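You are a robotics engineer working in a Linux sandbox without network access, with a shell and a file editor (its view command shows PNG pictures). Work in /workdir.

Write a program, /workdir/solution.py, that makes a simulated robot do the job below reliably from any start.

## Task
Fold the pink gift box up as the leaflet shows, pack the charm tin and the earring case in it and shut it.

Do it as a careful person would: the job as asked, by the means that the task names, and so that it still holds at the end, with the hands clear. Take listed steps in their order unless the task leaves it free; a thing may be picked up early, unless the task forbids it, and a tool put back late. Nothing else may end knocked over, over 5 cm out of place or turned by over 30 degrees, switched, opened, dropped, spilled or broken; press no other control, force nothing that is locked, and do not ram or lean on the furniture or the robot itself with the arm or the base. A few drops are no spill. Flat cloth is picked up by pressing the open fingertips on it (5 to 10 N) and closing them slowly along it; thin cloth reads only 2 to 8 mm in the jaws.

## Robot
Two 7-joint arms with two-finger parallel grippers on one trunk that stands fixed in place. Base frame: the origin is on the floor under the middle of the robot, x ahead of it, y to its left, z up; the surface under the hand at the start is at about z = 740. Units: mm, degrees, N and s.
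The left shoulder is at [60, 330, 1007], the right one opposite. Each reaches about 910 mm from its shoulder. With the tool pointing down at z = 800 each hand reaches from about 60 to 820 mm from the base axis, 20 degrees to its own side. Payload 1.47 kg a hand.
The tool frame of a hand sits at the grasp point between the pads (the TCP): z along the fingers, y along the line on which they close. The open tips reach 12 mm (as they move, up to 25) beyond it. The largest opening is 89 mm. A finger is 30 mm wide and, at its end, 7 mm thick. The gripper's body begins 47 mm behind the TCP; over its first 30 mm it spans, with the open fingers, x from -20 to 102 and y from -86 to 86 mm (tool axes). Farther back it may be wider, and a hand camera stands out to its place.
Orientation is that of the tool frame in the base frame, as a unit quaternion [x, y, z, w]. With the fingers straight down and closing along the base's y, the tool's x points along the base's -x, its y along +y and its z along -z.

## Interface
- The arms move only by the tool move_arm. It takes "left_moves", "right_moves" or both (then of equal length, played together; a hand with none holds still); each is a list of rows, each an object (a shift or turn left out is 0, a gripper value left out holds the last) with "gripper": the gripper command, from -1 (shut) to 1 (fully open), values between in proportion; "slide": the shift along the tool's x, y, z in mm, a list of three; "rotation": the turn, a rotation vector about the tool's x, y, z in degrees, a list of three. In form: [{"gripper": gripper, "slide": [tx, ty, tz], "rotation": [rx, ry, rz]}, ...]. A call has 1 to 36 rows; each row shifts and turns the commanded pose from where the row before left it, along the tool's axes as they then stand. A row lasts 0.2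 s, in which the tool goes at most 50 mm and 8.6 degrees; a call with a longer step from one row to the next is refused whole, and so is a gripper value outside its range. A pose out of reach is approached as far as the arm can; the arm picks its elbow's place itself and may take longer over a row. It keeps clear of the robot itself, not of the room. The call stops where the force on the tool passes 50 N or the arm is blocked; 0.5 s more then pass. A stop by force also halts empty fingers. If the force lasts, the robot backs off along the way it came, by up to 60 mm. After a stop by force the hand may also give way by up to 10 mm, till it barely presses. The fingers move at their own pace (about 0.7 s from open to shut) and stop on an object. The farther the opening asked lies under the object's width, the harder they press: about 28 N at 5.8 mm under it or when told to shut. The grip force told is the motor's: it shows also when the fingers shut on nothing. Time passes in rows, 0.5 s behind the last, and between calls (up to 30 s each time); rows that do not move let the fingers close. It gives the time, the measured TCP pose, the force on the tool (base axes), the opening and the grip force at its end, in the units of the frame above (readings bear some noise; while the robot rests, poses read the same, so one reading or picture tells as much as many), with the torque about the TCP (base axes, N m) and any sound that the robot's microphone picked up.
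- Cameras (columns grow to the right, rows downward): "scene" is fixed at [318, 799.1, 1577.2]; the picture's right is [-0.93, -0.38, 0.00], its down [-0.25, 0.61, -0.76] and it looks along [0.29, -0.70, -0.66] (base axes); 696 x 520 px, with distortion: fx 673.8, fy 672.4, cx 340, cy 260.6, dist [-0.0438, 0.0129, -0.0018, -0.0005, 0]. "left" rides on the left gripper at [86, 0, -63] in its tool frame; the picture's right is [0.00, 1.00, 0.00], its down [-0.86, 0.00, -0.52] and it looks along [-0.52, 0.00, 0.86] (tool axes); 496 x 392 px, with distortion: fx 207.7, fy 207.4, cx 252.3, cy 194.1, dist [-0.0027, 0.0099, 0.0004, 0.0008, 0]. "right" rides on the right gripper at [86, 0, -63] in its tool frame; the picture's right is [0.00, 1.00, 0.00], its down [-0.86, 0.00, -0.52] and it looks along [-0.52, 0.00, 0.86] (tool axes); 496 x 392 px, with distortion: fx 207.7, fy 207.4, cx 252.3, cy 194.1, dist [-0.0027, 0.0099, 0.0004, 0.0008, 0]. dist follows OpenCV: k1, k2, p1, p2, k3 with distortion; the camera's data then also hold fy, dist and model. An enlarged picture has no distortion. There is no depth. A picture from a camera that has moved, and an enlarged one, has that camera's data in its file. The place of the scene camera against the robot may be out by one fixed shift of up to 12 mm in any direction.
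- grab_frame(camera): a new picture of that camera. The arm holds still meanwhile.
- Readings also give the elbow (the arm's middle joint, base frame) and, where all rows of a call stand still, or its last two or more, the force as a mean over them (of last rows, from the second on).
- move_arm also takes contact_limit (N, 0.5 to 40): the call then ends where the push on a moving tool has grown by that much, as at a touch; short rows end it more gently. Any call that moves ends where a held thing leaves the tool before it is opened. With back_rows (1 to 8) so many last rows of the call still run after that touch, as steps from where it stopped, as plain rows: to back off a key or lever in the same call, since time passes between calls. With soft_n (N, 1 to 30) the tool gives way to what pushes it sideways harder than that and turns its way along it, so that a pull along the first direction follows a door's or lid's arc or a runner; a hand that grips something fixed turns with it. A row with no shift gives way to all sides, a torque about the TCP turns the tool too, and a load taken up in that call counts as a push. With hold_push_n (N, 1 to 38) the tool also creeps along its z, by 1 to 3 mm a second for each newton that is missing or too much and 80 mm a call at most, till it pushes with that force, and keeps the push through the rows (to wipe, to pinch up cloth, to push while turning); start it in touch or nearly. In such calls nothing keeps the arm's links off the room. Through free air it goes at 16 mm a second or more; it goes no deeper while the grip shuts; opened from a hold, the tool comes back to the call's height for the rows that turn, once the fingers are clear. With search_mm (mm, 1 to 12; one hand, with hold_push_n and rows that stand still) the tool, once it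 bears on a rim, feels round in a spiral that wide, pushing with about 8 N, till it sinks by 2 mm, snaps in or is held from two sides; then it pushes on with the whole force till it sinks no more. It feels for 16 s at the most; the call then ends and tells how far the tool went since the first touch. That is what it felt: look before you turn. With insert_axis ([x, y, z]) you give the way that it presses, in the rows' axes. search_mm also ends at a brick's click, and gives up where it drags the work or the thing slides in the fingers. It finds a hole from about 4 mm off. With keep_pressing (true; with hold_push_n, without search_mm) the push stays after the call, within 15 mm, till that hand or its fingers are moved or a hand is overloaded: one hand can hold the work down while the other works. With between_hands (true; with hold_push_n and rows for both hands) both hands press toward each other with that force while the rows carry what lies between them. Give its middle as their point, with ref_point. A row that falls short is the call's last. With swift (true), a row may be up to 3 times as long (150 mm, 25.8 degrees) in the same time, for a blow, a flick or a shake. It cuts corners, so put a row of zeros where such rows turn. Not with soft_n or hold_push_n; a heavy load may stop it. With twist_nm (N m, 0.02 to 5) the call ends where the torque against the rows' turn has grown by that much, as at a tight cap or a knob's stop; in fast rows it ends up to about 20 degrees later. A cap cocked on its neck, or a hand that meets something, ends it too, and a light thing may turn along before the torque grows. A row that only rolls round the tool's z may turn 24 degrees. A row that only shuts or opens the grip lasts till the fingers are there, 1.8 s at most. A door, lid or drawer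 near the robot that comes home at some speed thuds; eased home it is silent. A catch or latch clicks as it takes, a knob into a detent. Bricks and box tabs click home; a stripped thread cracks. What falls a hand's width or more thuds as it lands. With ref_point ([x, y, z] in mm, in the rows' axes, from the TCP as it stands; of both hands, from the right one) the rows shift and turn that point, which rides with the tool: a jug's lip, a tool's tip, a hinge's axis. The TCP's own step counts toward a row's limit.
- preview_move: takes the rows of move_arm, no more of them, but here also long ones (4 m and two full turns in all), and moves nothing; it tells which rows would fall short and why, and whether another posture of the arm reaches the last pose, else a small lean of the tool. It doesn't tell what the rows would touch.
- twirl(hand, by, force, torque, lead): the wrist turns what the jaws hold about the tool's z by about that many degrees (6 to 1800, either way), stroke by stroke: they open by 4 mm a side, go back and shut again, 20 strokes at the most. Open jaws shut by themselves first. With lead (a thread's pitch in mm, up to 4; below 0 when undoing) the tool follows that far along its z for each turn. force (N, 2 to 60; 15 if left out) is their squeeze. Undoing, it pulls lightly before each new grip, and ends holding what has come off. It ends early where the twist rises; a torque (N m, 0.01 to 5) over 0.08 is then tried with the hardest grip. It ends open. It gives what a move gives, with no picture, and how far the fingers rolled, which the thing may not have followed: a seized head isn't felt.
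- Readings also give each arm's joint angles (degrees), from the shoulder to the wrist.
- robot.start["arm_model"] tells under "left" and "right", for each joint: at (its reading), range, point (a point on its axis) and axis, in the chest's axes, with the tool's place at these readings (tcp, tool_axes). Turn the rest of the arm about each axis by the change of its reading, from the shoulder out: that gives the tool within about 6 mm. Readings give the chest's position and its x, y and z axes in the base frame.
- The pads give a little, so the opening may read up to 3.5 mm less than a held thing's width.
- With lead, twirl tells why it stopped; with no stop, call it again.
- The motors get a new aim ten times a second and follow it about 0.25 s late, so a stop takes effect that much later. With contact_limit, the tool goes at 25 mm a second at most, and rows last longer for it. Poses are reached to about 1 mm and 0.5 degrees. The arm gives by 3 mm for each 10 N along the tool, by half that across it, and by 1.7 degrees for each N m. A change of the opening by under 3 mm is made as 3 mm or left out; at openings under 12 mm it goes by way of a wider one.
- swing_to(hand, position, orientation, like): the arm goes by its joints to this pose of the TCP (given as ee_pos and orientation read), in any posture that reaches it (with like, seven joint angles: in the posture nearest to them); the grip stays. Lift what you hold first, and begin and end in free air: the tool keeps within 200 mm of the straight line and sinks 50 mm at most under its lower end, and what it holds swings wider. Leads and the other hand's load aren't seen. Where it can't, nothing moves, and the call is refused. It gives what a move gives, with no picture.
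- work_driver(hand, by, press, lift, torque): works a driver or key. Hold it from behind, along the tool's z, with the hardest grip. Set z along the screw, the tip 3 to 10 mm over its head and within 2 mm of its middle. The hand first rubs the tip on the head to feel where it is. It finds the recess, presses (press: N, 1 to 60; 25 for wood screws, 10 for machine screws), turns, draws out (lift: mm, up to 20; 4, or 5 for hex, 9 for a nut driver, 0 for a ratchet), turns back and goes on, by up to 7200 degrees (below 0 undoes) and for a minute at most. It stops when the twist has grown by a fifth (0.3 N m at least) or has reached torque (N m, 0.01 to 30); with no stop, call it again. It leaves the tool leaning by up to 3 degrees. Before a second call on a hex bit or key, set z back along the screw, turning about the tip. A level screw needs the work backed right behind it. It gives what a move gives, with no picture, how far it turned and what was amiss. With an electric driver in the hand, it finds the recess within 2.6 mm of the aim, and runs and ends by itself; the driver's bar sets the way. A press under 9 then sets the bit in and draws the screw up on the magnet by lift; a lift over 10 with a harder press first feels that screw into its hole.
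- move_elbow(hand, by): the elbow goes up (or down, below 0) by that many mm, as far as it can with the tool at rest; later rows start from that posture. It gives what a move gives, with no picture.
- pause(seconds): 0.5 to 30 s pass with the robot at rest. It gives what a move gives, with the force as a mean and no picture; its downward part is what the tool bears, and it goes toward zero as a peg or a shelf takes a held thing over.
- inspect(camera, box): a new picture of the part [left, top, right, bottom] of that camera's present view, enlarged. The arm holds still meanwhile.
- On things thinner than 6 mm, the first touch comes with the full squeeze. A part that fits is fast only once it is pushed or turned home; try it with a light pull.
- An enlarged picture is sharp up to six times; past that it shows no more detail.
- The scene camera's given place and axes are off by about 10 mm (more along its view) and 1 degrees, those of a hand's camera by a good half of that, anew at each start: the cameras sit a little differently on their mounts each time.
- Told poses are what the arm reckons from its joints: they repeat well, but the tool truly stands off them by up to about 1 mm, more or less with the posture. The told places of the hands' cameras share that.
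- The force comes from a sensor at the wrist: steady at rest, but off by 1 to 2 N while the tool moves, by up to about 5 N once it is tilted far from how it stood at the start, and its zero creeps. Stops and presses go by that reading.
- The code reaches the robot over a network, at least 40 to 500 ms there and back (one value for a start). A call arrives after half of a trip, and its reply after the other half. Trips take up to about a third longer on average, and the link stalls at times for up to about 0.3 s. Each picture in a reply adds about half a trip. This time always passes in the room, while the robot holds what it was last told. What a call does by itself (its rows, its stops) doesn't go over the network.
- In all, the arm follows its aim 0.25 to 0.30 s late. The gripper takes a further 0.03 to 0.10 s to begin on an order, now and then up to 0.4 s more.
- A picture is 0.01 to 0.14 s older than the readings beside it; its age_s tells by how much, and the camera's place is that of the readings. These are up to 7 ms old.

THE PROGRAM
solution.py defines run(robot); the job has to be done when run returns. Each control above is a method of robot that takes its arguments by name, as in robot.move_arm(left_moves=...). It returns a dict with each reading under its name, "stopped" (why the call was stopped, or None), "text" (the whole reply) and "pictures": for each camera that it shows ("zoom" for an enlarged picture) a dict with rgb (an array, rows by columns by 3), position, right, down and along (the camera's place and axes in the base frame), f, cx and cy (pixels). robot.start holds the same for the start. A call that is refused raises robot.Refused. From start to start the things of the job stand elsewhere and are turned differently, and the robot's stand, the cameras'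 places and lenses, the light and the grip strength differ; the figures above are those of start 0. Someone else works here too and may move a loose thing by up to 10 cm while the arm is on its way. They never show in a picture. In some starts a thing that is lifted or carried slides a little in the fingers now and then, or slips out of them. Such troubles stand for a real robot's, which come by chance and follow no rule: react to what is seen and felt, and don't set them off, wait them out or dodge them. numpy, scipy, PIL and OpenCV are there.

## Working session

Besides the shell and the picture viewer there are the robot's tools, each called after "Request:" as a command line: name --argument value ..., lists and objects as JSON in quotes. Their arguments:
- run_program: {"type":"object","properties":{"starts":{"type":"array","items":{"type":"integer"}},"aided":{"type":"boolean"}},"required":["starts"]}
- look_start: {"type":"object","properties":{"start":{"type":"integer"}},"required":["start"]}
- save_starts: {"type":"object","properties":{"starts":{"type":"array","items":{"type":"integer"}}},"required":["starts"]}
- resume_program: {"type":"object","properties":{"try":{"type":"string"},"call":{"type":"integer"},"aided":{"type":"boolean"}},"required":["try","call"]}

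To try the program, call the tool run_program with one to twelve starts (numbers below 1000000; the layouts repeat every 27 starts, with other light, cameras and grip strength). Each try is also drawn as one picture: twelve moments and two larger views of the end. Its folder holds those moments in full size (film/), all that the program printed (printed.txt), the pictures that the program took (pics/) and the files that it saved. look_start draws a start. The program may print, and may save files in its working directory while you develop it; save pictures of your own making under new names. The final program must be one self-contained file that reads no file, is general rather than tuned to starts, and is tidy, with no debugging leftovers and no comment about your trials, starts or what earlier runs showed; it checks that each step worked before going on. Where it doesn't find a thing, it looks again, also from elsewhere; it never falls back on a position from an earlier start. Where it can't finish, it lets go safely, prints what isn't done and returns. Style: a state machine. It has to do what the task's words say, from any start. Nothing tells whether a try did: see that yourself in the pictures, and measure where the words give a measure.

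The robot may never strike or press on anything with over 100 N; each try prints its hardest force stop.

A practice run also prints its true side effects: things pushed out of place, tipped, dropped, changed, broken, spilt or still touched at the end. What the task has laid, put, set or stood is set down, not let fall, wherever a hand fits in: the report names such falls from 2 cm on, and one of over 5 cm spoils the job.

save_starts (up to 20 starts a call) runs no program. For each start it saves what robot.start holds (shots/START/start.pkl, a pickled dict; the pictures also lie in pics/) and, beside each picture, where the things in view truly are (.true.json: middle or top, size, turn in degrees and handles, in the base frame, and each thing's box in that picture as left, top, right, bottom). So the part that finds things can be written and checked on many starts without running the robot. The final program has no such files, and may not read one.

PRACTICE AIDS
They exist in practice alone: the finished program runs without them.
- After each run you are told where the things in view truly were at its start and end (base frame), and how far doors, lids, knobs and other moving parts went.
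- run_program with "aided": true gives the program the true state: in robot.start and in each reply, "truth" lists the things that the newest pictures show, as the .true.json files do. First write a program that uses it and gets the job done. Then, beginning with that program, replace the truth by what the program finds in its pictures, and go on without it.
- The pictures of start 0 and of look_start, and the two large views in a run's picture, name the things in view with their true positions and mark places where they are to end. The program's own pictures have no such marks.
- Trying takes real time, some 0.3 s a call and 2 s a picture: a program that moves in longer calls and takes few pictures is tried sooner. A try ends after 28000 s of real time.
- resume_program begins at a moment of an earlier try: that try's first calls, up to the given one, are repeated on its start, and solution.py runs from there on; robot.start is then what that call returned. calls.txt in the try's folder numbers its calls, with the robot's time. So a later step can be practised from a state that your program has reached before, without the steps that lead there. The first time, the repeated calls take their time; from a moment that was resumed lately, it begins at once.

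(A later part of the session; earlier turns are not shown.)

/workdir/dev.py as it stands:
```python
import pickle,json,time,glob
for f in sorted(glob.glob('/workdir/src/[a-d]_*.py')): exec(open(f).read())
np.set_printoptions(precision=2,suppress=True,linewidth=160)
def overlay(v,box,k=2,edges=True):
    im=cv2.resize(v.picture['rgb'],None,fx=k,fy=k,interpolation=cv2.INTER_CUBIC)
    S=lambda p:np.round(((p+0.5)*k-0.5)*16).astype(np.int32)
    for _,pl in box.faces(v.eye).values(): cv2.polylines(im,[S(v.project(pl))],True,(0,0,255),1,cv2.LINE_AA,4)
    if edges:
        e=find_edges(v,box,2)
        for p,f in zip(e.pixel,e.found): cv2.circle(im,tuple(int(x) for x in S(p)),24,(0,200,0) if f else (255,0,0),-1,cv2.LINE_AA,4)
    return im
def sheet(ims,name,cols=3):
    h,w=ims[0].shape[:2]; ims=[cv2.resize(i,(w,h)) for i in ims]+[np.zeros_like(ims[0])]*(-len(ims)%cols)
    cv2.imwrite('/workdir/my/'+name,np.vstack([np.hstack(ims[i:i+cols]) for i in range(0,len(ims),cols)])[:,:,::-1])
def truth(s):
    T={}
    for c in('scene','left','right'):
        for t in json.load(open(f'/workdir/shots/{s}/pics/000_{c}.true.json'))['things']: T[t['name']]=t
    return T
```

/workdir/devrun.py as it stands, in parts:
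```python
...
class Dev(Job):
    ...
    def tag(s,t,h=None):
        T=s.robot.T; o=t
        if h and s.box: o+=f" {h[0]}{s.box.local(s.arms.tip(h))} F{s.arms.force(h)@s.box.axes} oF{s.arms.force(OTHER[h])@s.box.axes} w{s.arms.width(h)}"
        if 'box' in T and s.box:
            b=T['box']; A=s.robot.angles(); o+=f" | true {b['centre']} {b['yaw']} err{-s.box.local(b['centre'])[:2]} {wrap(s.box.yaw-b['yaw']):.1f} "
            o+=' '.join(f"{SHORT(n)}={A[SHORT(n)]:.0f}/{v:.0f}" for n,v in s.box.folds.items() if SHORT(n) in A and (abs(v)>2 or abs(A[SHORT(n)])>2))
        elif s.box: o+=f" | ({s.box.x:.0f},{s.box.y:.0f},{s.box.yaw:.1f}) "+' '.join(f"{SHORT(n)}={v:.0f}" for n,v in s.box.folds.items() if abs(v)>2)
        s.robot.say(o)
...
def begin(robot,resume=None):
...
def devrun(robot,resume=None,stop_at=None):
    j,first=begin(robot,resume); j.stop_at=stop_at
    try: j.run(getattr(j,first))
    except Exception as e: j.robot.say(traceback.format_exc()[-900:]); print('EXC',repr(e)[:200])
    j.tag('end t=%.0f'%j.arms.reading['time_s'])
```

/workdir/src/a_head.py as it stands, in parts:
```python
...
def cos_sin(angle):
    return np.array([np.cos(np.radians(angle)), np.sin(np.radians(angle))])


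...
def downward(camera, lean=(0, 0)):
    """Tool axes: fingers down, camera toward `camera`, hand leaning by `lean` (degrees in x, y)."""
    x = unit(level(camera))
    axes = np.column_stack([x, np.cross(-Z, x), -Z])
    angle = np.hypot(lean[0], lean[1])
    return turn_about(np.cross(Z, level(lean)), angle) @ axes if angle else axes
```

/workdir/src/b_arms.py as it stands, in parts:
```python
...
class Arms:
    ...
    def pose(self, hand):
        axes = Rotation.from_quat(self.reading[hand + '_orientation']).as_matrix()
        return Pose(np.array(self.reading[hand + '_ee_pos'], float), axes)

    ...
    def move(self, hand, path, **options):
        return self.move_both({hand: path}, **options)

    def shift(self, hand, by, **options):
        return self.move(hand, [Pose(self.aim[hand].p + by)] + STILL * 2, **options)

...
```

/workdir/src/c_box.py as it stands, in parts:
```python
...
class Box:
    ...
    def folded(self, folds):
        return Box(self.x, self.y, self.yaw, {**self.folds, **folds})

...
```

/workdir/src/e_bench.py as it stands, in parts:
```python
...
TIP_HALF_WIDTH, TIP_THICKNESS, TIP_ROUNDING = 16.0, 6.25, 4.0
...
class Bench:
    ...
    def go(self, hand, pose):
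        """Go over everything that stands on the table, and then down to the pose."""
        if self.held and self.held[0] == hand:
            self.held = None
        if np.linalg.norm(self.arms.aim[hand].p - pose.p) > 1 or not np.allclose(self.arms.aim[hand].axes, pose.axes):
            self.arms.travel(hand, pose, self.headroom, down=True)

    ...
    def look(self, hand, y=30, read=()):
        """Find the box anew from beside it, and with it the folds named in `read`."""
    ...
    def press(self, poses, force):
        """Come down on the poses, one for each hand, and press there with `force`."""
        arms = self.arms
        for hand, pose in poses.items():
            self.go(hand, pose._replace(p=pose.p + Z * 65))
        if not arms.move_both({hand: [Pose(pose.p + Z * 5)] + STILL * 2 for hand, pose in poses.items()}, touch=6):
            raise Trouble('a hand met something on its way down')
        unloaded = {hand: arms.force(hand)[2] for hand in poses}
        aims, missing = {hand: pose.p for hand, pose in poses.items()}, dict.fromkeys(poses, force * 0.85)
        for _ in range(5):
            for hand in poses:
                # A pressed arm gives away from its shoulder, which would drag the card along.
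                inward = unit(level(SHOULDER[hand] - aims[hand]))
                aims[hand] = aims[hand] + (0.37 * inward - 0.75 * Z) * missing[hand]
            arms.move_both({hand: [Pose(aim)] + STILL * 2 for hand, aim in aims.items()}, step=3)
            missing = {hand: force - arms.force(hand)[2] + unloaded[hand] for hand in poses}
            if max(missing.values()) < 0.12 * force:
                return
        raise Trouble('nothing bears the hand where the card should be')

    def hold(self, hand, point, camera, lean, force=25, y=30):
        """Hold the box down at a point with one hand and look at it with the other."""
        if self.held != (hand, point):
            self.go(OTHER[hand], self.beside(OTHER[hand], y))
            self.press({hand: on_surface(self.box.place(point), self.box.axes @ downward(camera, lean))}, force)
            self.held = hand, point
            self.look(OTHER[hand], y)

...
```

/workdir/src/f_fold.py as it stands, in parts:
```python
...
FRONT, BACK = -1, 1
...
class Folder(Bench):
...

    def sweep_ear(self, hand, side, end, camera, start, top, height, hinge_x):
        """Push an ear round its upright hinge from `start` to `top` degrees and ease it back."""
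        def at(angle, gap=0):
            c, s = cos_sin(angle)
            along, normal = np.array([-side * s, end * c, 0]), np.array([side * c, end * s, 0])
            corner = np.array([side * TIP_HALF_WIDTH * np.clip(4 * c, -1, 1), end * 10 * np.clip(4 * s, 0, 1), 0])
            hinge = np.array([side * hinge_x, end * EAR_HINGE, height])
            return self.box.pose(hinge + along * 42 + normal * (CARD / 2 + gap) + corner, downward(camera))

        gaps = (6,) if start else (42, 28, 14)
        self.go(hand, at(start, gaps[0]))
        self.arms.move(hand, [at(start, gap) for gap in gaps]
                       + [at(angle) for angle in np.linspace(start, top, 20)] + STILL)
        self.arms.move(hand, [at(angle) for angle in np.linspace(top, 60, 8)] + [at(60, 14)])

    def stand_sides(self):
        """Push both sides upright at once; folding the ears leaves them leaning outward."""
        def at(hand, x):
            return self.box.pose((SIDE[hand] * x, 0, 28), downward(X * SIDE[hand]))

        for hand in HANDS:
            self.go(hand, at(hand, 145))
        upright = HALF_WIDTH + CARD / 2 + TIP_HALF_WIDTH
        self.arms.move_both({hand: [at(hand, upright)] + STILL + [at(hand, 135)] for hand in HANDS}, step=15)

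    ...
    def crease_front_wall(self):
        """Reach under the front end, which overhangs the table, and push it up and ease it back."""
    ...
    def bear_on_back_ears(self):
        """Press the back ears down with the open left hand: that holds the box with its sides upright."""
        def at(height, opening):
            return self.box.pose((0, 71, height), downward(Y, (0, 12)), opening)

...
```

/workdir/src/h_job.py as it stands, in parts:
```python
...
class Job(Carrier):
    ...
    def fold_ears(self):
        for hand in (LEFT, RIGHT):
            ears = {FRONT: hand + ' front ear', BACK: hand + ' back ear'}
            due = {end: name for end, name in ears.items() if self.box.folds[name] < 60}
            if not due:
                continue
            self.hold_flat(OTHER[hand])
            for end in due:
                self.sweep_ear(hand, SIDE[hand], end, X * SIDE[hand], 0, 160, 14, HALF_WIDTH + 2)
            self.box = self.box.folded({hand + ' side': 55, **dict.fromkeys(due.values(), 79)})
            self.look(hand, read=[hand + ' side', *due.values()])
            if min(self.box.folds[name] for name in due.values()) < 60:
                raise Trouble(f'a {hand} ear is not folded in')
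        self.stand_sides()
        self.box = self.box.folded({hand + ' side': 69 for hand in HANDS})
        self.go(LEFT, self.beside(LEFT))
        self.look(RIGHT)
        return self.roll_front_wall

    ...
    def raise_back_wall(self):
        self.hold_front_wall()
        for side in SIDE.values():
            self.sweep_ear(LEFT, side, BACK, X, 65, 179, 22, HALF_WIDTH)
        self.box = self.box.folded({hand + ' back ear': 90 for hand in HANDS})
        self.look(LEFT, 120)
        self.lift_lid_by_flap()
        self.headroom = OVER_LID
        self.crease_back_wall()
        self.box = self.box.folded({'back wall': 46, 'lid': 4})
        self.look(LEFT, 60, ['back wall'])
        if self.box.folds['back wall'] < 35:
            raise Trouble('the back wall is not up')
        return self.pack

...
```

```bash
cd /workdir; ls runs/018_start21/pics runs/018_start21/film runs/019_start21/pics | head -60; sed -n 108,122p runs/043_start21/calls.txt
```

```text
runs/018_start21/film:
00_115s.png
01_123s.png
02_123s.png
03_130s.png
04_130s.png
05_141s.png
06_141s.png
07_149s.png
08_149s.png
09_158s.png
10_158s.png
11_162s.png

runs/018_start21/pics:
088_right.json
088_right.png
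089_left.json
089_left.png

runs/019_start21/pics:
094_zoom.json
094_zoom.png
096_zoom.json
096_zoom.png
098_zoom.json
098_zoom.png
100_zoom.json
100_zoom.png
102_zoom.json
102_zoom.png
105_zoom.json
105_zoom.png
108 276.0 s move_arm
109 279.6 s move_arm
110 283.0 s move_arm
111 285.4 s move_arm
112 285.5 s grab_frame
113 290.0 s move_arm
114 293.7 s move_arm
115 298.4 s move_arm
116 300.1 s move_arm
117 304.2 s move_arm
118 316.0 s move_arm
119 323.2 s move_arm
120 329.2 s move_arm
121 330.8 s move_arm
122 334.4 s move_arm
```

```bash
cd /workdir; python3 -c "
from dev import *
r=lambda p:cv2.imread(p)[:,:,::-1]
sheet([cv2.resize(r(p),None,fx=1.7,fy=1.7,interpolation=cv2.INTER_CUBIC) for p in('runs/018_start21/pics/088_right.png','runs/018_start21/pics/089_left.png')],'s1.jpg',2)"
```

```text
(no output)
```

View /workdir/my/s1.jpg

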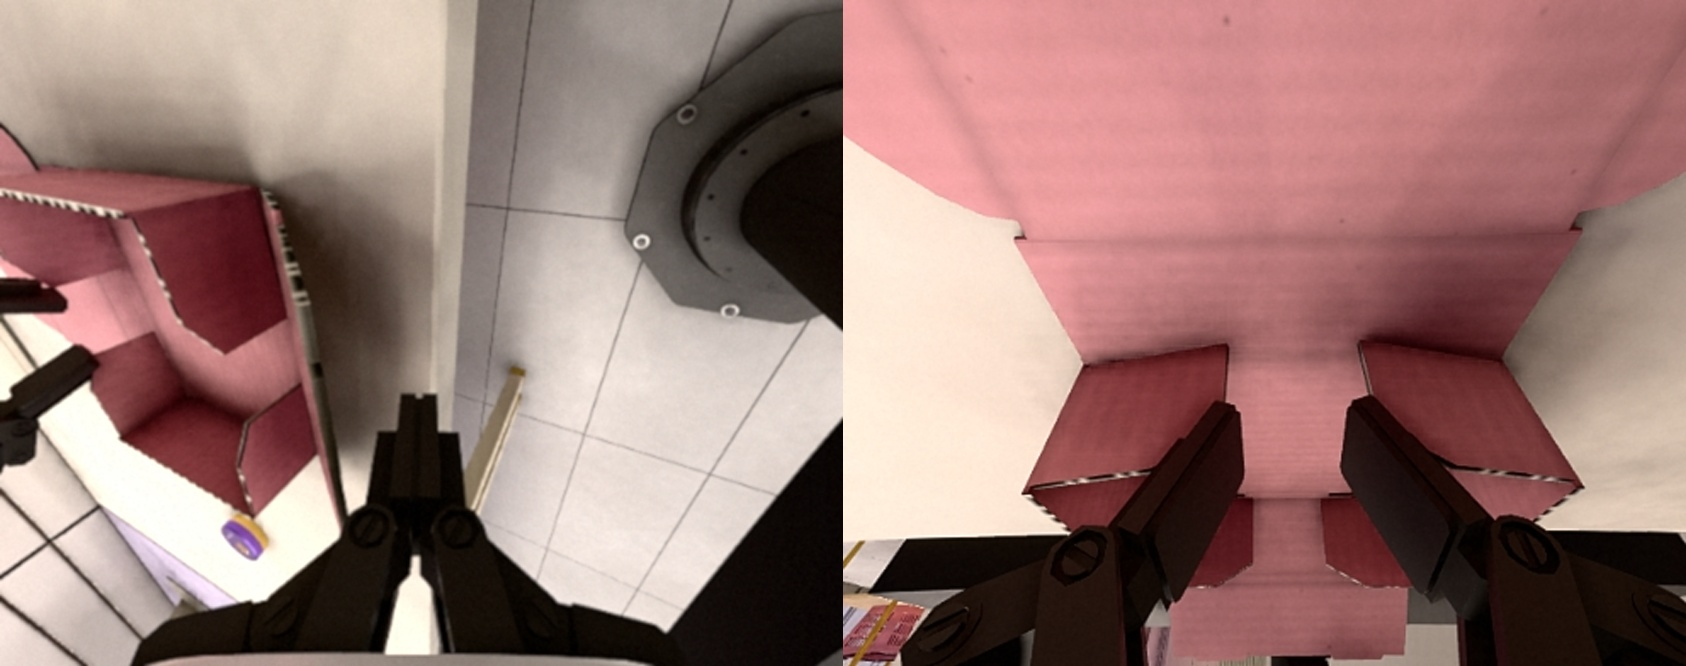

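```bash
cd /workdir; python3 - <<'E'
s=open('src/e_bench.py').read()
s=s.replace("dict.fromkeys(poses, force * 0.85)","dict.fromkeys(poses, force * 0.65)").replace("(0.37 * inward - 0.75 * Z) * missing[hand]","(0.3 * inward - 0.7 * Z) * missing[hand]")
open('src/e_bench.py','w').write(s)
s=open('src/f_fold.py').read()
a=s.index("    def sweep_ear"); b=s.index("    def stand_sides")
s=s[:a]+'''    def sweep_ear(self, hand, end, top):
        """Push an ear round its upright hinge to `top` degrees, ease it back, and leave it."""
        side = SIDE[hand]

        def at(angle, gap=0, radius=42):
            c, s = cos_sin(angle)
            along, normal = np.array([-side * s, end * c, 0]), np.array([side * c, end * s, 0])
            corner = np.array([side * TIP_HALF_WIDTH * np.clip(4 * c, -1, 1), end * 10 * np.clip(4 * s, 0, 1), 0])
            hinge = np.array([side * (HALF_WIDTH + 2), end * EAR_HINGE, 14])
            return self.box.pose(hinge + along * radius + normal * (CARD / 2 + gap) + corner, downward(X * side))

        self.go(hand, at(0, 42))
        self.arms.move(hand, [at(0, 28), at(0, 14)] + [at(angle) for angle in np.linspace(0, top, 20)] + STILL)
        self.arms.move(hand, [at(angle) for angle in np.linspace(top, 125, 5)])

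'''+s[b:]
s=s.replace("self.box.pose((0, 71, height), downward(Y, (0, 12)), opening)","self.box.pose((0, EAR_HINGE, height), downward(Y, (0, 12)), opening)")
open('src/f_fold.py','w').write(s)
s=open('src/h_job.py').read()
s=s.replace("self.sweep_ear(hand, SIDE[hand], end, X * SIDE[hand], 0, 160, 14, HALF_WIDTH + 2)","self.sweep_ear(hand, end, 160 if end == FRONT else 179)")
s=s.replace("**dict.fromkeys(due.values(), 79)}","**{name: 85 + 6 * end for end, name in due.items()}}")
s=s.replace('''        for side in SIDE.values():
            self.sweep_ear(LEFT, side, BACK, X, 65, 179, 22, HALF_WIDTH)
        self.box = self.box.folded({hand + ' back ear': 90 for hand in HANDS})
        self.look(LEFT, 120)
''','')
open('src/h_job.py','w').write(s)
E
cat > solution.py <<'E'
exec(open('/workdir/devrun.py').read())
def run(robot):
    j,_=begin(robot,'000_80')
    j.fold_ears()
    j.hold(LEFT, (-48, 20, CARD), -X, (-15, 0), force=20)
    j.crease_front_wall()
    j.bear_on_back_ears()
    for i in range(7):
        j.arms.shift(LEFT,-3*Z); j.tag('down',LEFT)
        if i in(2,6): j.robot.inspect(camera='left',box=[110,130,400,360])
E
```

```text
(no output)
```

Request:
resume_program --try "runs/043_start21" --call 80 --aided true

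```text
start 21: the program ran to its end; ended at 317 s after 46 calls; force stops 0; side effects: set box right back ear is still touched; set box left back ear is still touched; picture: runs/044_start21/film.png
truly, at the start (base frame, mm): pink gift box middle [529.0, 27.0, 741.0], turned -97.0 degrees; charm tin middle [531.0, 275.0, 748.0], turned 51.0 degrees; pink gift box inside top [531.0, 27.0, 743.0], turned -97.0 degrees; earring case middle [484.0, -339.0, 748.0], turned -147.0 degrees; pink gift box left front ear middle [451.0, 144.0, 741.0], turned to -0.0 degrees (shut 90.0, open 0.0); pink gift box right front ear middle [424.0, -68.0, 741.0], turned to -0.0 degrees (shut 90.0, open 0.0); pink gift box left side middle [543.0, 133.0, 741.0], turned to -0.0 degrees (shut 90.0, open 0.0); pink gift box wall top middle [409.0, 42.0, 741.0], turned to -0.0 degrees (shut 90.0, open 0.0); pink gift box right side middle [516.0, -80.0, 741.0], turned to -0.0 degrees (shut 90.0, open 0.0); pink gift box front wall middle [438.0, 38.0, 741.0], turned to -0.0 degrees (shut 90.0, open 0.0); pink gift box inner wall middle [381.0, 45.0, 741.0], turned to -0.0 degrees (shut 90.0, open 0.0); pink gift box right back ear middle [607.0, -91.0, 741.0], turned to 0.0 degrees (shut 90.0, open 0.0); pink gift box left back ear middle [634.0, 121.0, 741.0], turned to 0.0 degrees (shut 90.0, open 0.0); pink gift box back wall middle [621.0, 15.0, 741.0], turned to -0.0 degrees (shut 90.0, open 0.0); pink gift box right lid wing middle [698.0, -91.0, 741.0], turned to 0.0 degrees (shut 90.0, open 0.0); pink gift box left lid wing middle [722.0, 99.0, 741.0], turned to 0.0 degrees (shut 90.0, open 0.0)
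truly, at the end (base frame, mm): pink gift box middle [440.0, 5.0, 741.0], turned -91.0 degrees; charm tin middle [551.0, 379.0, 748.0], turned 51.0 degrees; pink gift box inside top [442.0, 5.0, 743.0], turned -91.0 degrees; pink gift box inner wall middle [309.0, 7.0, 794.0], turned to 1.3 degrees (shut 90.0, open 0.0); pink gift box back wall middle [532.0, 3.0, 741.0], turned to 0.0 degrees (shut 90.0, open 0.0); pink gift box right back ear middle [499.0, -58.0, 774.0], turned to 96.7 degrees (shut 90.0, open 0.0); pink gift box wall top middle [331.0, 6.0, 775.0], turned to 1.3 degrees (shut 90.0, open 0.0); pink gift box left back ear middle [501.0, 65.0, 774.0], turned to 95.9 degrees (shut 90.0, open 0.0); pink gift box front wall middle [353.0, 6.0, 757.0], turned to 38.1 degrees (shut 90.0, open 0.0); pink gift box right front ear middle [371.0, -55.0, 774.0], turned to 80.9 degrees (shut 90.0, open 0.0); pink gift box right side middle [439.0, -84.0, 766.0], turned to 73.8 degrees (shut 90.0, open 0.0); pink gift box left side middle [441.0, 93.0, 766.0], turned to 74.7 degrees (shut 90.0, open 0.0); pink gift box lid middle [619.0, 2.0, 742.0], turned to -0.0 degrees (shut 90.0, open 0.0); pink gift box left front ear middle [372.0, 66.0, 774.0], turned to 78.9 degrees (shut 90.0, open 0.0); pink gift box right lid wing middle [621.0, -94.0, 742.0], turned to 0.0 degrees (shut 90.0, open 0.0); pink gift box left lid wing middle [624.0, 98.0, 742.0], turned to 0.0 degrees (shut 90.0, open 0.0)
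truly, parts that move: pink gift box left front ear turns from 90 (shut) to 0 (open) degrees: -0 at the start, -2 to 152 on the way, 78.9 at the end; pink gift box right front ear turns from 90 (shut) to 0 (open) degrees: -0 at the start, -3.1 to 155.7 on the way, 80.9 at the end; pink gift box left side turns from 90 (shut) to 0 (open) degrees: -0 at the start, -0 to 135.5 on the way, 74.7 at the end; pink gift box wall top turns from 90 (shut) to 0 (open) degrees: -0 at the start, -0 to 6.2 on the way, 1.3 at the end; pink gift box right side turns from 90 (shut) to 0 (open) degrees: -0 at the start, -0 to 136.3 on the way, 73.8 at the end; pink gift box front wall turns from 90 (shut) to 0 (open) degrees: -0 at the start, -0 to 88.3 on the way, 38.1 at the end; pink gift box inner wall turns from 90 (shut) to 0 (open) degrees: -0 at the start, -0 to 5.4 on the way, 1.3 at the end; pink gift box right back ear turns from 90 (shut) to 0 (open) degrees: 0 at the start, -3.1 to 172 on the way, 96.7 at the end
log 001
```

```bash
cd /workdir; cat logs/001.txt | sed 's/true \[[^]]*\]//' | cut -c1-230
```

```text
83 sweep_ear l[-31.8 -50.1  13.5] F[ 0.1 -0.1  0. ] oF[ 0.7 -4.1 34.8] w0.0 |  -91.0 err[-0.  -0.5] -0.1 RS=70/70 LS=63/69 LFE=119/0
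86 sweep_ear l[-32.1  50.5  13.4] F[-0.   0.1  0.3] oF[ 0.7 -4.  35.3] w0.0 |  -91.0 err[-0.  -0.5] -0.1 RS=70/70 LS=62/69 LFE=79/0 LBE=120/0
88 look 0.89 |  -91.0 err[-0.4 -0.1] -0.1 RS=70/69 LS=62/62 LFE=79/80 LBE=90/90
92 press r[125.9  26.9 187.4] F[ 0.7 -0.2 -0.4] oF[-1.4 -4.1 23.9] w0.0 |  -91.0 err[-2.5  1.9] -0.1 RS=70/69 LS=62/62 LFE=79/80 LBE=90/90
93 look 0.90 |  -91.0 err[-1.4 -0.1] -0.2 RS=70/69 LS=62/62 LFE=79/78 LBE=90/90
96 sweep_ear r[ 34.5 -52.1  10.4] F[ 0.1 -0.7 -0.3] oF[-0.9 -3.5 23.6] w0.0 |  -91.0 err[-1.4 -0.1] -0.2 RS=65/69 RFE=119/0 LS=62/62 LFE=79/78 LBE=90/90
99 sweep_ear r[35.3 48.2  8.5] F[0.2 0.1 0.3] oF[-0.5 -3.  23.8] w0.0 |  -91.0 err[-1.4 -0.1] -0.2 RS=54/69 RFE=81/0 RBE=119/0 LS=62/62 LFE=79/78 LBE=90/90
101 look 0.88 |  -91.0 err[-1.   0.4] -0.2 RS=54/54 RFE=81/80 RBE=91/90 LS=62/61 LFE=79/78 LBE=90/90
104 stand_sides |  -91.0 err[-0.   0.5] -0.2 RS=70/54 RFE=81/80 RBE=91/90 LS=70/61 LFE=79/78 LBE=90/90
107 look 0.97 |  -91.0 err[-0.8 -0.3] -0.4 RS=70/70 RFE=81/80 RBE=91/90 LS=70/70 LFE=79/78 LBE=90/90
107 == fold_ears -> roll_front_wall |  -91.0 err[-0.8 -0.3] -0.4 RS=70/70 RFE=81/80 RBE=91/90 LS=70/70 LFE=79/78 LBE=90/90
110 press r[126.2  28.2 186.7] F[ 0.6 -0.1 -0.3] oF[-1.9 -3.1 19.4] w0.0 |  -91.0 err[-0.8 -0.3] -0.4 RS=70/70 RFE=81/80 RBE=91/90 LS=70/70 LFE=79/78 LBE=90/90
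111 look 0.88 |  -91.0 err[-0.6 -0.2] -0.4 RS=70/70 RFE=81/80 RBE=91/90 LS=70/71 LFE=79/78 LBE=90/90
115 crease_front_wall r[  17.9 -157.8   29.5] F[ 0.5  0.  -0.3] oF[-1.  -1.7 18.3] w0.0 |  -91.0 err[-1.6 -1.2] -0.4 FW=42/0 RS=69/70 RFE=81/80 RBE=91/90 LS=68/71 LFE=79/78 LBE=90/90
117 bear_on_back_ears l[-0.2 64.1 41.3] F[ 0.3 -0.3  5.4] oF[ 0.4  0.2 -0.3] w58.0 |  -91.0 err[-0.6 -0.2] -0.4 FW=38/0 RS=92/70 RFE=88/80 RBE=90/90 LS=92/71 LFE=88/78 LBE=90/90
118 down l[ 0.7 65.1 40.4] F[-0.1  0.   8.5] oF[ 0.4  0.2 -0.3] w58.8 |  -91.0 err[-0.6 -0.2] -0.4 FW=38/0 RS=92/70 RFE=88/80 RBE=89/90 LS=92/71 LFE=88/78 LBE=89/90
119 down l[ 0.4 64.  35.5] F[-0.2 -0.1  7. ] oF[ 0.4  0.3 -0.4] w59.5 |  -91.0 err[-0.6 -0.2] -0.4 FW=38/0 RS=92/70 RFE=88/80 RBE=91/90 LS=92/71 LFE=88/78 LBE=90/90
120 down l[ 0.5 64.7 34.9] F[-0.6 -0.4  8.7] oF[ 0.4  0.3 -0.4] w60.3 |  -91.0 err[-0.6 -0.2] -0.4 FW=38/0 RS=92/70 RFE=88/80 RBE=90/90 LS=92/71 LFE=88/78 LBE=90/90
122 down l[ 1.3 65.7 33.2] F[ 0.3 -0.1 11.1] oF[ 0.4  0.2 -0.4] w60.3 |  -91.0 err[-0.6 -0.2] -0.4 FW=38/0 RS=92/70 RFE=88/80 RBE=90/90 LS=92/71 LFE=88/78 LBE=90/90
123 down l[ 1.5 65.6 30.5] F[ 0.4 -0.  11.4] oF[ 0.4  0.2 -0.4] w61.1 |  -91.0 err[-0.6 -0.2] -0.4 FW=38/0 RS=92/70 RFE=88/80 RBE=91/90 LS=92/71 LFE=88/78 LBE=92/90
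124 down l[-0.7 63.5 21.7] F[-0.2 -0.4  1.1] oF[ 0.4  0.2 -0.4] w59.5 |  -91.0 err[3.3 0.9] -0.4 FW=38/0 RS=73/70 RFE=81/80 RBE=97/90 LS=73/71 LFE=79/78 LBE=96/90
125 down l[-0.7 63.8 19.8] F[-0.8 -0.5  3.6] oF[ 0.3  0.2 -0.5] w59.5 |  -91.0 err[3.3 0.9] -0.4 FW=38/0 RS=74/70 RFE=81/80 RBE=97/90 LS=75/71 LFE=79/78 LBE=96/90
```

```bash
cd /workdir; wc -l src/*.py devrun.py dev.py; cat solution.py; cat devrun.py; cat src/a_head.py src/b_arms.py
```

```text
   66 src/a_head.py
  166 src/b_arms.py
   89 src/c_box.py
  240 src/d_vision.py
  104 src/e_bench.py
  257 src/f_fold.py
  110 src/g_carry.py
  244 src/h_job.py
   93 devrun.py
   19 dev.py
 1388 total
exec(open('/workdir/devrun.py').read())
def run(robot):
    j,_=begin(robot,'000_80')
    j.fold_ears()
    j.hold(LEFT, (-48, 20, CARD), -X, (-15, 0), force=20)
    j.crease_front_wall()
    j.bear_on_back_ears()
    for i in range(7):
        j.arms.shift(LEFT,-3*Z); j.tag('down',LEFT)
        if i in(2,6): j.robot.inspect(camera='left',box=[110,130,400,360])
# dev wrapper: exec'd by solution.py
import glob,time,pickle,os,traceback
for f in sorted(glob.glob('/workdir/src/[a-z]_*.py')): exec(compile(open(f).read(),f,'exec'))
np.set_printoptions(precision=1,suppress=True,linewidth=200)
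SHORT=lambda n:'LID' if n=='lid' else ''.join(w[0] for w in n.replace('lid ','').split()).upper()
class Spy:
    def __init__(s,r): s.r=r; s.start=r.start; s.Refused=r.Refused; s.n=0; s.T={}; s.take(r.start); s.log=[]
    def take(s,x):
        if isinstance(x,dict):
            for t in x.get('truth') or []: s.T[t['name'].replace('pink gift box','').strip() or 'box']=t
        return x
    def __getattr__(s,k):
        def f(**kw):
            s.n+=1; x=s.take(getattr(s.r,k)(**kw))
            if x.get('stopped'): s.say('   stop',x['stopped'][:70])
            for l in x['text'].split('\n'):
                if 'heard' in l or 'out of reach' in l: s.say('   !!',l[:120])
            return x
        return f
    def say(s,*a):
        with open(s.logname,'a') as f: print(s.n,*a,file=f)
    def angles(s): return {SHORT(k):t['now'] for k,t in s.T.items() if 'now' in t}
class Dev(Job):
    stop_at=None
    def tag(s,t,h=None):
        T=s.robot.T; o=t
        if h and s.box: o+=f" {h[0]}{s.box.local(s.arms.tip(h))} F{s.arms.force(h)@s.box.axes} oF{s.arms.force(OTHER[h])@s.box.axes} w{s.arms.width(h)}"
        if 'box' in T and s.box:
            b=T['box']; A=s.robot.angles(); o+=f" | true {b['centre']} {b['yaw']} err{-s.box.local(b['centre'])[:2]} {wrap(s.box.yaw-b['yaw']):.1f} "
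            o+=' '.join(f"{SHORT(n)}={A[SHORT(n)]:.0f}/{v:.0f}" for n,v in s.box.folds.items() if SHORT(n) in A and (abs(v)>2 or abs(A[SHORT(n)])>2))
        elif s.box: o+=f" | ({s.box.x:.0f},{s.box.y:.0f},{s.box.yaw:.1f}) "+' '.join(f"{SHORT(n)}={v:.0f}" for n,v in s.box.folds.items() if abs(v)>2)
        s.robot.say(o)
def traced(name):
    def f(s,*a,**k):
        try: r=getattr(Job,name)(s,*a,**k)
        except Trouble as e: s.tag(f'{name} TROUBLE {e}'); raise
        h=a[0] if a and isinstance(a[0],str) and a[0] in HANDS else 'left' if name in('bear_on_back_ears','press_tabs_home','lift_lid_by_flap','crease_back_wall','lower_lid','tuck_flap') else 'right' if name in('crease_front_wall','roll_inner_wall','press','carry_by_front_wall') else None
        x=''
        if name=='look': h=None; x=f' {s.share:.2f}'
        if name in('take','set_down'): x=str([(it.name[:5],s.seen[it].p[:2],round(s.seen[it].misfit,1),s.robot.T.get(it.name,{}).get('centre')) for it in s.seen])
        if name=='offset_in_hand': x=str(r)
        if name=='survey': x=f' P1 {s.folding_place.x} {s.mounts["left"]} {s.mounts["right"]}'
        if name in STATES:
            x+=' -> '+(r.__name__ if r else 'END')
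            if r: s.save(r.__name__)
        s.tag(('== ' if name in STATES else '')+name+x,h)
        if name in STATES and r and r.__name__==s.stop_at: return None
        return r
    f.__name__=name; return f
STATES=[n for n,v in vars(Job).items() if callable(v) and n in 'survey clear_space place_blank fold_sides fold_ears roll_front_wall lock_tabs fold_wings turn_box fold_flap raise_back_wall pack shut_lid check finish'.split()]
for n in STATES+[n for n in 'look press lift_edge sweep sweep_ear stand_sides crease_front_wall bear_on_back_ears roll_inner_wall press_tabs_home carry_by_front_wall lift_lid_by_flap crease_back_wall lower_lid tuck_flap take set_down offset_in_hand search recover'.split() if hasattr(Job,n)]: setattr(Dev,n,traced(n))
_fit=fit
def fit(*a,**k):
    r=_fit(*a,**k); Dev.share=r[1]; return r
def _pack(v):
    if isinstance(v,Box): return ('BOX',v.x,v.y,v.yaw,v.folds)
    if isinstance(v,Item): return ('ITEM',v.name)
    if isinstance(v,Sighting): return ('SIGHT',*v)
    if isinstance(v,Pose): return ('POSE',*v)
    if isinstance(v,dict): return {_pack(k):_pack(x) for k,x in v.items()}
    if isinstance(v,set): return {_pack(x) for x in v}
    return v
def _unpack(v):
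    if isinstance(v,tuple) and v and isinstance(v[0],str):
        if v[0]=='BOX': return Box(*v[1:])
        if v[0]=='ITEM': return TIN if v[1]==TIN.name else CASE
        if v[0]=='SIGHT': return Sighting(*v[1:])
        if v[0]=='POSE': return Pose(*v[1:])
    if isinstance(v,dict): return {_unpack(k):_unpack(x) for k,x in v.items()}
    if isinstance(v,set): return {_unpack(x) for x in v}
    return v
def key(r): return '%.1f_%.0f_%.0f'%(r['time_s'],r['left_ee_pos'][0],r['right_ee_pos'][1])
def save(s,state):
    d={k:_pack(v) for k,v in vars(s).items() if k not in('robot','arms') and not callable(v)}
    pickle.dump((state,d,_pack(s.arms.aim),s.robot.n,s.robot.start.get('arm_model')),open(f'/workdir/state/{key(s.arms.reading)}.pkl','wb'))
    pickle.dump((state,d,_pack(s.arms.aim),s.robot.n,s.robot.start.get('arm_model')),open(f'/workdir/state/{s.robot.name}_{s.robot.n}.pkl','wb'))
Dev.save=save
def begin(robot,resume=None):
    spy=Spy(robot); n=len(glob.glob('/workdir/logs/*')); spy.name=f'{n:03d}'; spy.logname=f'/workdir/logs/{n:03d}.txt'; print('log',spy.name)
    first='survey'
    if resume:
        first,d,aim,spy.n,am=pickle.load(open(f'/workdir/state/{resume}.pkl','rb'))
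        spy.start=dict(robot.start)
        if 'left_ee_pos' not in spy.start: spy.start.update(robot.pause(seconds=0.5)); spy.n+=1
        spy.start['arm_model']=am
    j=Dev(spy)
    if resume: vars(j).update({k:_unpack(v) for k,v in d.items()}); j.arms.aim=_unpack(aim)
    return j,first
def devrun(robot,resume=None,stop_at=None):
    j,first=begin(robot,resume); j.stop_at=stop_at
    try: j.run(getattr(j,first))
    except Exception as e: j.robot.say(traceback.format_exc()[-900:]); print('EXC',repr(e)[:200])
    j.tag('end t=%.0f'%j.arms.reading['time_s'])
"""Fold the pink gift box, pack the charm tin and the earring case, and shut it.

The job is a state machine (class Job). Each state looks at the box with a hand camera, does one
step of the leaflet, and checks the result before it names the next state.

Box frame: origin under the middle of the base, +x to the right side wall, +y to the lid, z up.
Units are mm, degrees and N.
"""
import re
from collections import namedtuple

import cv2
import numpy as np
from scipy.spatial.transform import Rotation

X, Y, Z = np.eye(3)
TABLE = 740.0
LEFT, RIGHT = 'left', 'right'
HANDS = (LEFT, RIGHT)
OTHER = {LEFT: RIGHT, RIGHT: LEFT}
SHOULDER = {LEFT: np.array([60.0, 330.0, 1007.0]), RIGHT: np.array([60.0, -330.0, 1007.0])}
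OUTWARD = {LEFT: Y, RIGHT: -Y}


class Trouble(Exception):
    """A step did not go as it should."""


# ---------------------------------------------------------------------------------- geometry

def unit(v):
    return np.asarray(v, float) / np.linalg.norm(v)


def cos_sin(angle):
    return np.array([np.cos(np.radians(angle)), np.sin(np.radians(angle))])


def turn_about(axis, angle):
    return Rotation.from_rotvec(unit(axis) * np.radians(angle)).as_matrix()


def turn_z(angle):
    c, s = cos_sin(angle)
    return np.array([[c, -s, 0], [s, c, 0], [0, 0, 1]])


def wrap(angle):
    return (angle + 180) % 360 - 180


def bearing(v):
    return np.degrees(np.arctan2(v[1], v[0]))


def level(v):
    return np.array([v[0], v[1], 0.0])


def downward(camera, lean=(0, 0)):
    """Tool axes: fingers down, camera toward `camera`, hand leaning by `lean` (degrees in x, y)."""
    x = unit(level(camera))
    axes = np.column_stack([x, np.cross(-Z, x), -Z])
    angle = np.hypot(lean[0], lean[1])
    return turn_about(np.cross(Z, level(lean)), angle) @ axes if angle else axes


# -------------------------------------------------------------------------------------- arms

SHUT, WIDE = 0.0, 88.7
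WRIST_BEHIND_TCP = 247.0
Pose = namedtuple('Pose', 'p axes opening', defaults=(None, None, None))
STILL = [Pose()]


def finger_reach(opening):
    """How far the fingertips stand beyond the TCP."""
    return np.interp(opening, [0, 20, 40, 60, 75, WIDE], [24.5, 25.2, 23.9, 20.8, 16.9, 12])


def wrist_distance(hand, pose):
    return np.linalg.norm(pose.p - pose.axes[:, 2] * WRIST_BEHIND_TCP - SHOULDER[hand])


def elbow_up_joints(model, chest, pose):
    """Joint angles for a pose, with the elbow over the line from the shoulder to the wrist."""
    at, limits = np.radians(model['at']), np.radians(model['range'])
    points, axes = np.array(model['point']) + chest, np.array(model['axis'])

    def forward(q):
        turn, shift, joints = np.eye(3), np.zeros(3), []
        for point, axis, change in zip(points, axes, q - at):
            joints.append((turn @ point + shift, turn @ axis))
            own = Rotation.from_rotvec(axis * change).as_matrix()
            shift, turn = shift + turn @ (point - own @ point), turn @ own
        return turn @ (model['tcp'] + chest) + shift, turn @ np.array(model['tool_axes']).T, joints

    heading = np.radians(bearing(pose.p - points[0])) * axes[0][2]
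    q = np.array([heading, 0.3, 0, 1.8, 0, 1.1, 0])
    for _ in range(100):
        p, tool, joints = forward(q)
        error = np.r_[(pose.p - p) / 300, Rotation.from_matrix(pose.axes @ tool.T).as_rotvec()]
        slope = np.array([np.r_[np.cross(axis, p - point) / 300, axis] for point, axis in joints]).T
        slope[:, 2] = 0
        change = slope.T @ np.linalg.solve(slope @ slope.T + 1e-4 * np.eye(6), error)
        q = np.clip(q + change / max(1, np.abs(change).max() / 0.4), *limits.T)
    return np.degrees(q).tolist()


class Arms:
    """Moves the hands through poses in the base frame and keeps the newest readings."""

    def __init__(self, robot):
        self.robot = robot
        self.reading = robot.start
        self.aim = {hand: self.pose(hand) for hand in HANDS}
        self.clicks = 0

    def pose(self, hand):
        axes = Rotation.from_quat(self.reading[hand + '_orientation']).as_matrix()
        return Pose(np.array(self.reading[hand + '_ee_pos'], float), axes)

    def width(self, hand):
        return self.reading[hand + '_width']

    def force(self, hand):
        return np.array(self.reading.get(hand + '_mean force', self.reading[hand + '_ft_force']))

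    def tip(self, hand):
        p, axes, _ = self.pose(hand)
        return p + axes[:, 2] * finger_reach(self.width(hand))

    def settle(self, hand):
        """Take the measured pose for the commanded one; the hand must bear no load."""
        self.aim[hand] = self.pose(hand)

    def _call(self, control, **arguments):
        self.reading = getattr(self.robot, control)(**arguments)
        for heard in re.findall(r'heard:.*', self.reading['text']):
            self.clicks += heard.count('click')
        return self.reading

    def _interpolate(self, paths, step, turn_step):
        """Each hand's poses row by row, with no row longer than `step` and `turn_step`."""
        rows = {hand: [self.aim[hand]] for hand in paths}
        for i in range(max(map(len, paths.values()))):
            legs, count = {}, 1
            for hand, path in paths.items():
                start, goal = rows[hand][-1], path[min(i, len(path) - 1)]
                shift = np.zeros(3) if goal.p is None else goal.p - start.p
                end_axes = start.axes if goal.axes is None else goal.axes
                turn = Rotation.from_matrix(start.axes.T @ end_axes).as_rotvec()
                legs[hand] = start, shift, turn, goal.opening
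                count = max(count, np.linalg.norm(shift) / step, np.degrees(np.linalg.norm(turn)) / turn_step)
            for hand, (start, shift, turn, opening) in legs.items():
                for part in np.linspace(0, 1, int(np.ceil(count)) + 1)[1:]:
                    axes = start.axes @ Rotation.from_rotvec(turn * part).as_matrix()
                    rows[hand].append(Pose(start.p + shift * part, axes, opening))
        return rows

    @staticmethod
    def _row(start, end):
        row = {'slide': (start.axes.T @ (end.p - start.p)).tolist(),
               'rotation': Rotation.from_matrix(start.axes.T @ end.axes).as_rotvec(degrees=True).tolist()}
        if end.opening is not None:
            row['gripper'] = float(np.clip(2 * end.opening / WIDE - 1, -1, 1))
        return row

    def move_both(self, paths, step=40, turn=8, touch=None, carrying=False):
        """Follow the paths. False if a touch of `touch` N, or the loss of a load, ended them."""
        rows = self._interpolate(paths, step, turn)
        options = {'contact_limit': touch} if touch else {}
        while (count := min(36, len(next(iter(rows.values()))) - 1)) > 0:
            moves = {hand + '_moves': [self._row(*poses[i:i + 2]) for i in range(count)]
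                     for hand, poses in rows.items()}
            reply = self._call('move_arm', **moves, **options)
            stop, short = reply['stopped'], 'out of reach' in reply['text']
            if not stop and not short:
                rows = {hand: poses[count:] for hand, poses in rows.items()}
                self.aim.update({hand: Pose(*poses[0][:2]) for hand, poses in rows.items()})
                continue
            for hand in rows:
                self.settle(hand)
            if short:
                raise Trouble('a pose is out of reach')
            if 'left the tool' in stop and not carrying:
                done = re.search(r'row (\d+)', stop)
                done = int(done.group(1)) if done else count
                rest = {hand: poses[done:] for hand, poses in rows.items()}
                return self.move_both(rest, step, turn, touch)
            if 'left the tool' in stop or (touch and 'passed its limit' not in stop):
                return False
            raise Trouble('the arm was stopped: ' + stop)
        return True

    def move(self, hand, path, **options):
        return self.move_both({hand: path}, **options)

    def shift(self, hand, by, **options):
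        return self.move(hand, [Pose(self.aim[hand].p + by)] + STILL * 2, **options)

    def grip(self, hand, opening):
        return self.move(hand, [Pose(opening=opening)] * 3)

    def travel(self, hand, goal, height, down=False):
        """Go up, across with the fingertips at least `height` over the table, and down if asked."""
        def lifted(pose):
            tip = pose.p + pose.axes[:, 2] * finger_reach(SHUT)
            return pose.p + Z * max(0, TABLE + height - tip[2])

        def roll(pose):
            return wrap(bearing(pose.axes[:, 0]) - bearing(pose.p - SHOULDER[hand]))

        start = self.aim[hand]
        path = [Pose(lifted(start))]
        turn = roll(goal) - roll(start)
        if abs(turn) > 120:
            path.append(Pose((lifted(start) + lifted(goal)) / 2, turn_z(turn / 2) @ start.axes))
        path.append(goal._replace(p=lifted(goal)))
        self.move(hand, path + ([goal] if down else []) + STILL)

    def swing(self, hand, goal):
        """Go by the joints to a pose in free air, in the elbow-up posture."""
        start = self.robot.start
        like = elbow_up_joints(start['arm_model'][hand], np.array(start['chest position']), goal)
        reply = self._call('swing_to', hand=hand, position=goal.p.tolist(), like=like,
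                           orientation=Rotation.from_matrix(goal.axes).as_quat().tolist())
        self.settle(hand)
        if reply['stopped']:
            raise Trouble('the arm was stopped: ' + reply['stopped'])
```

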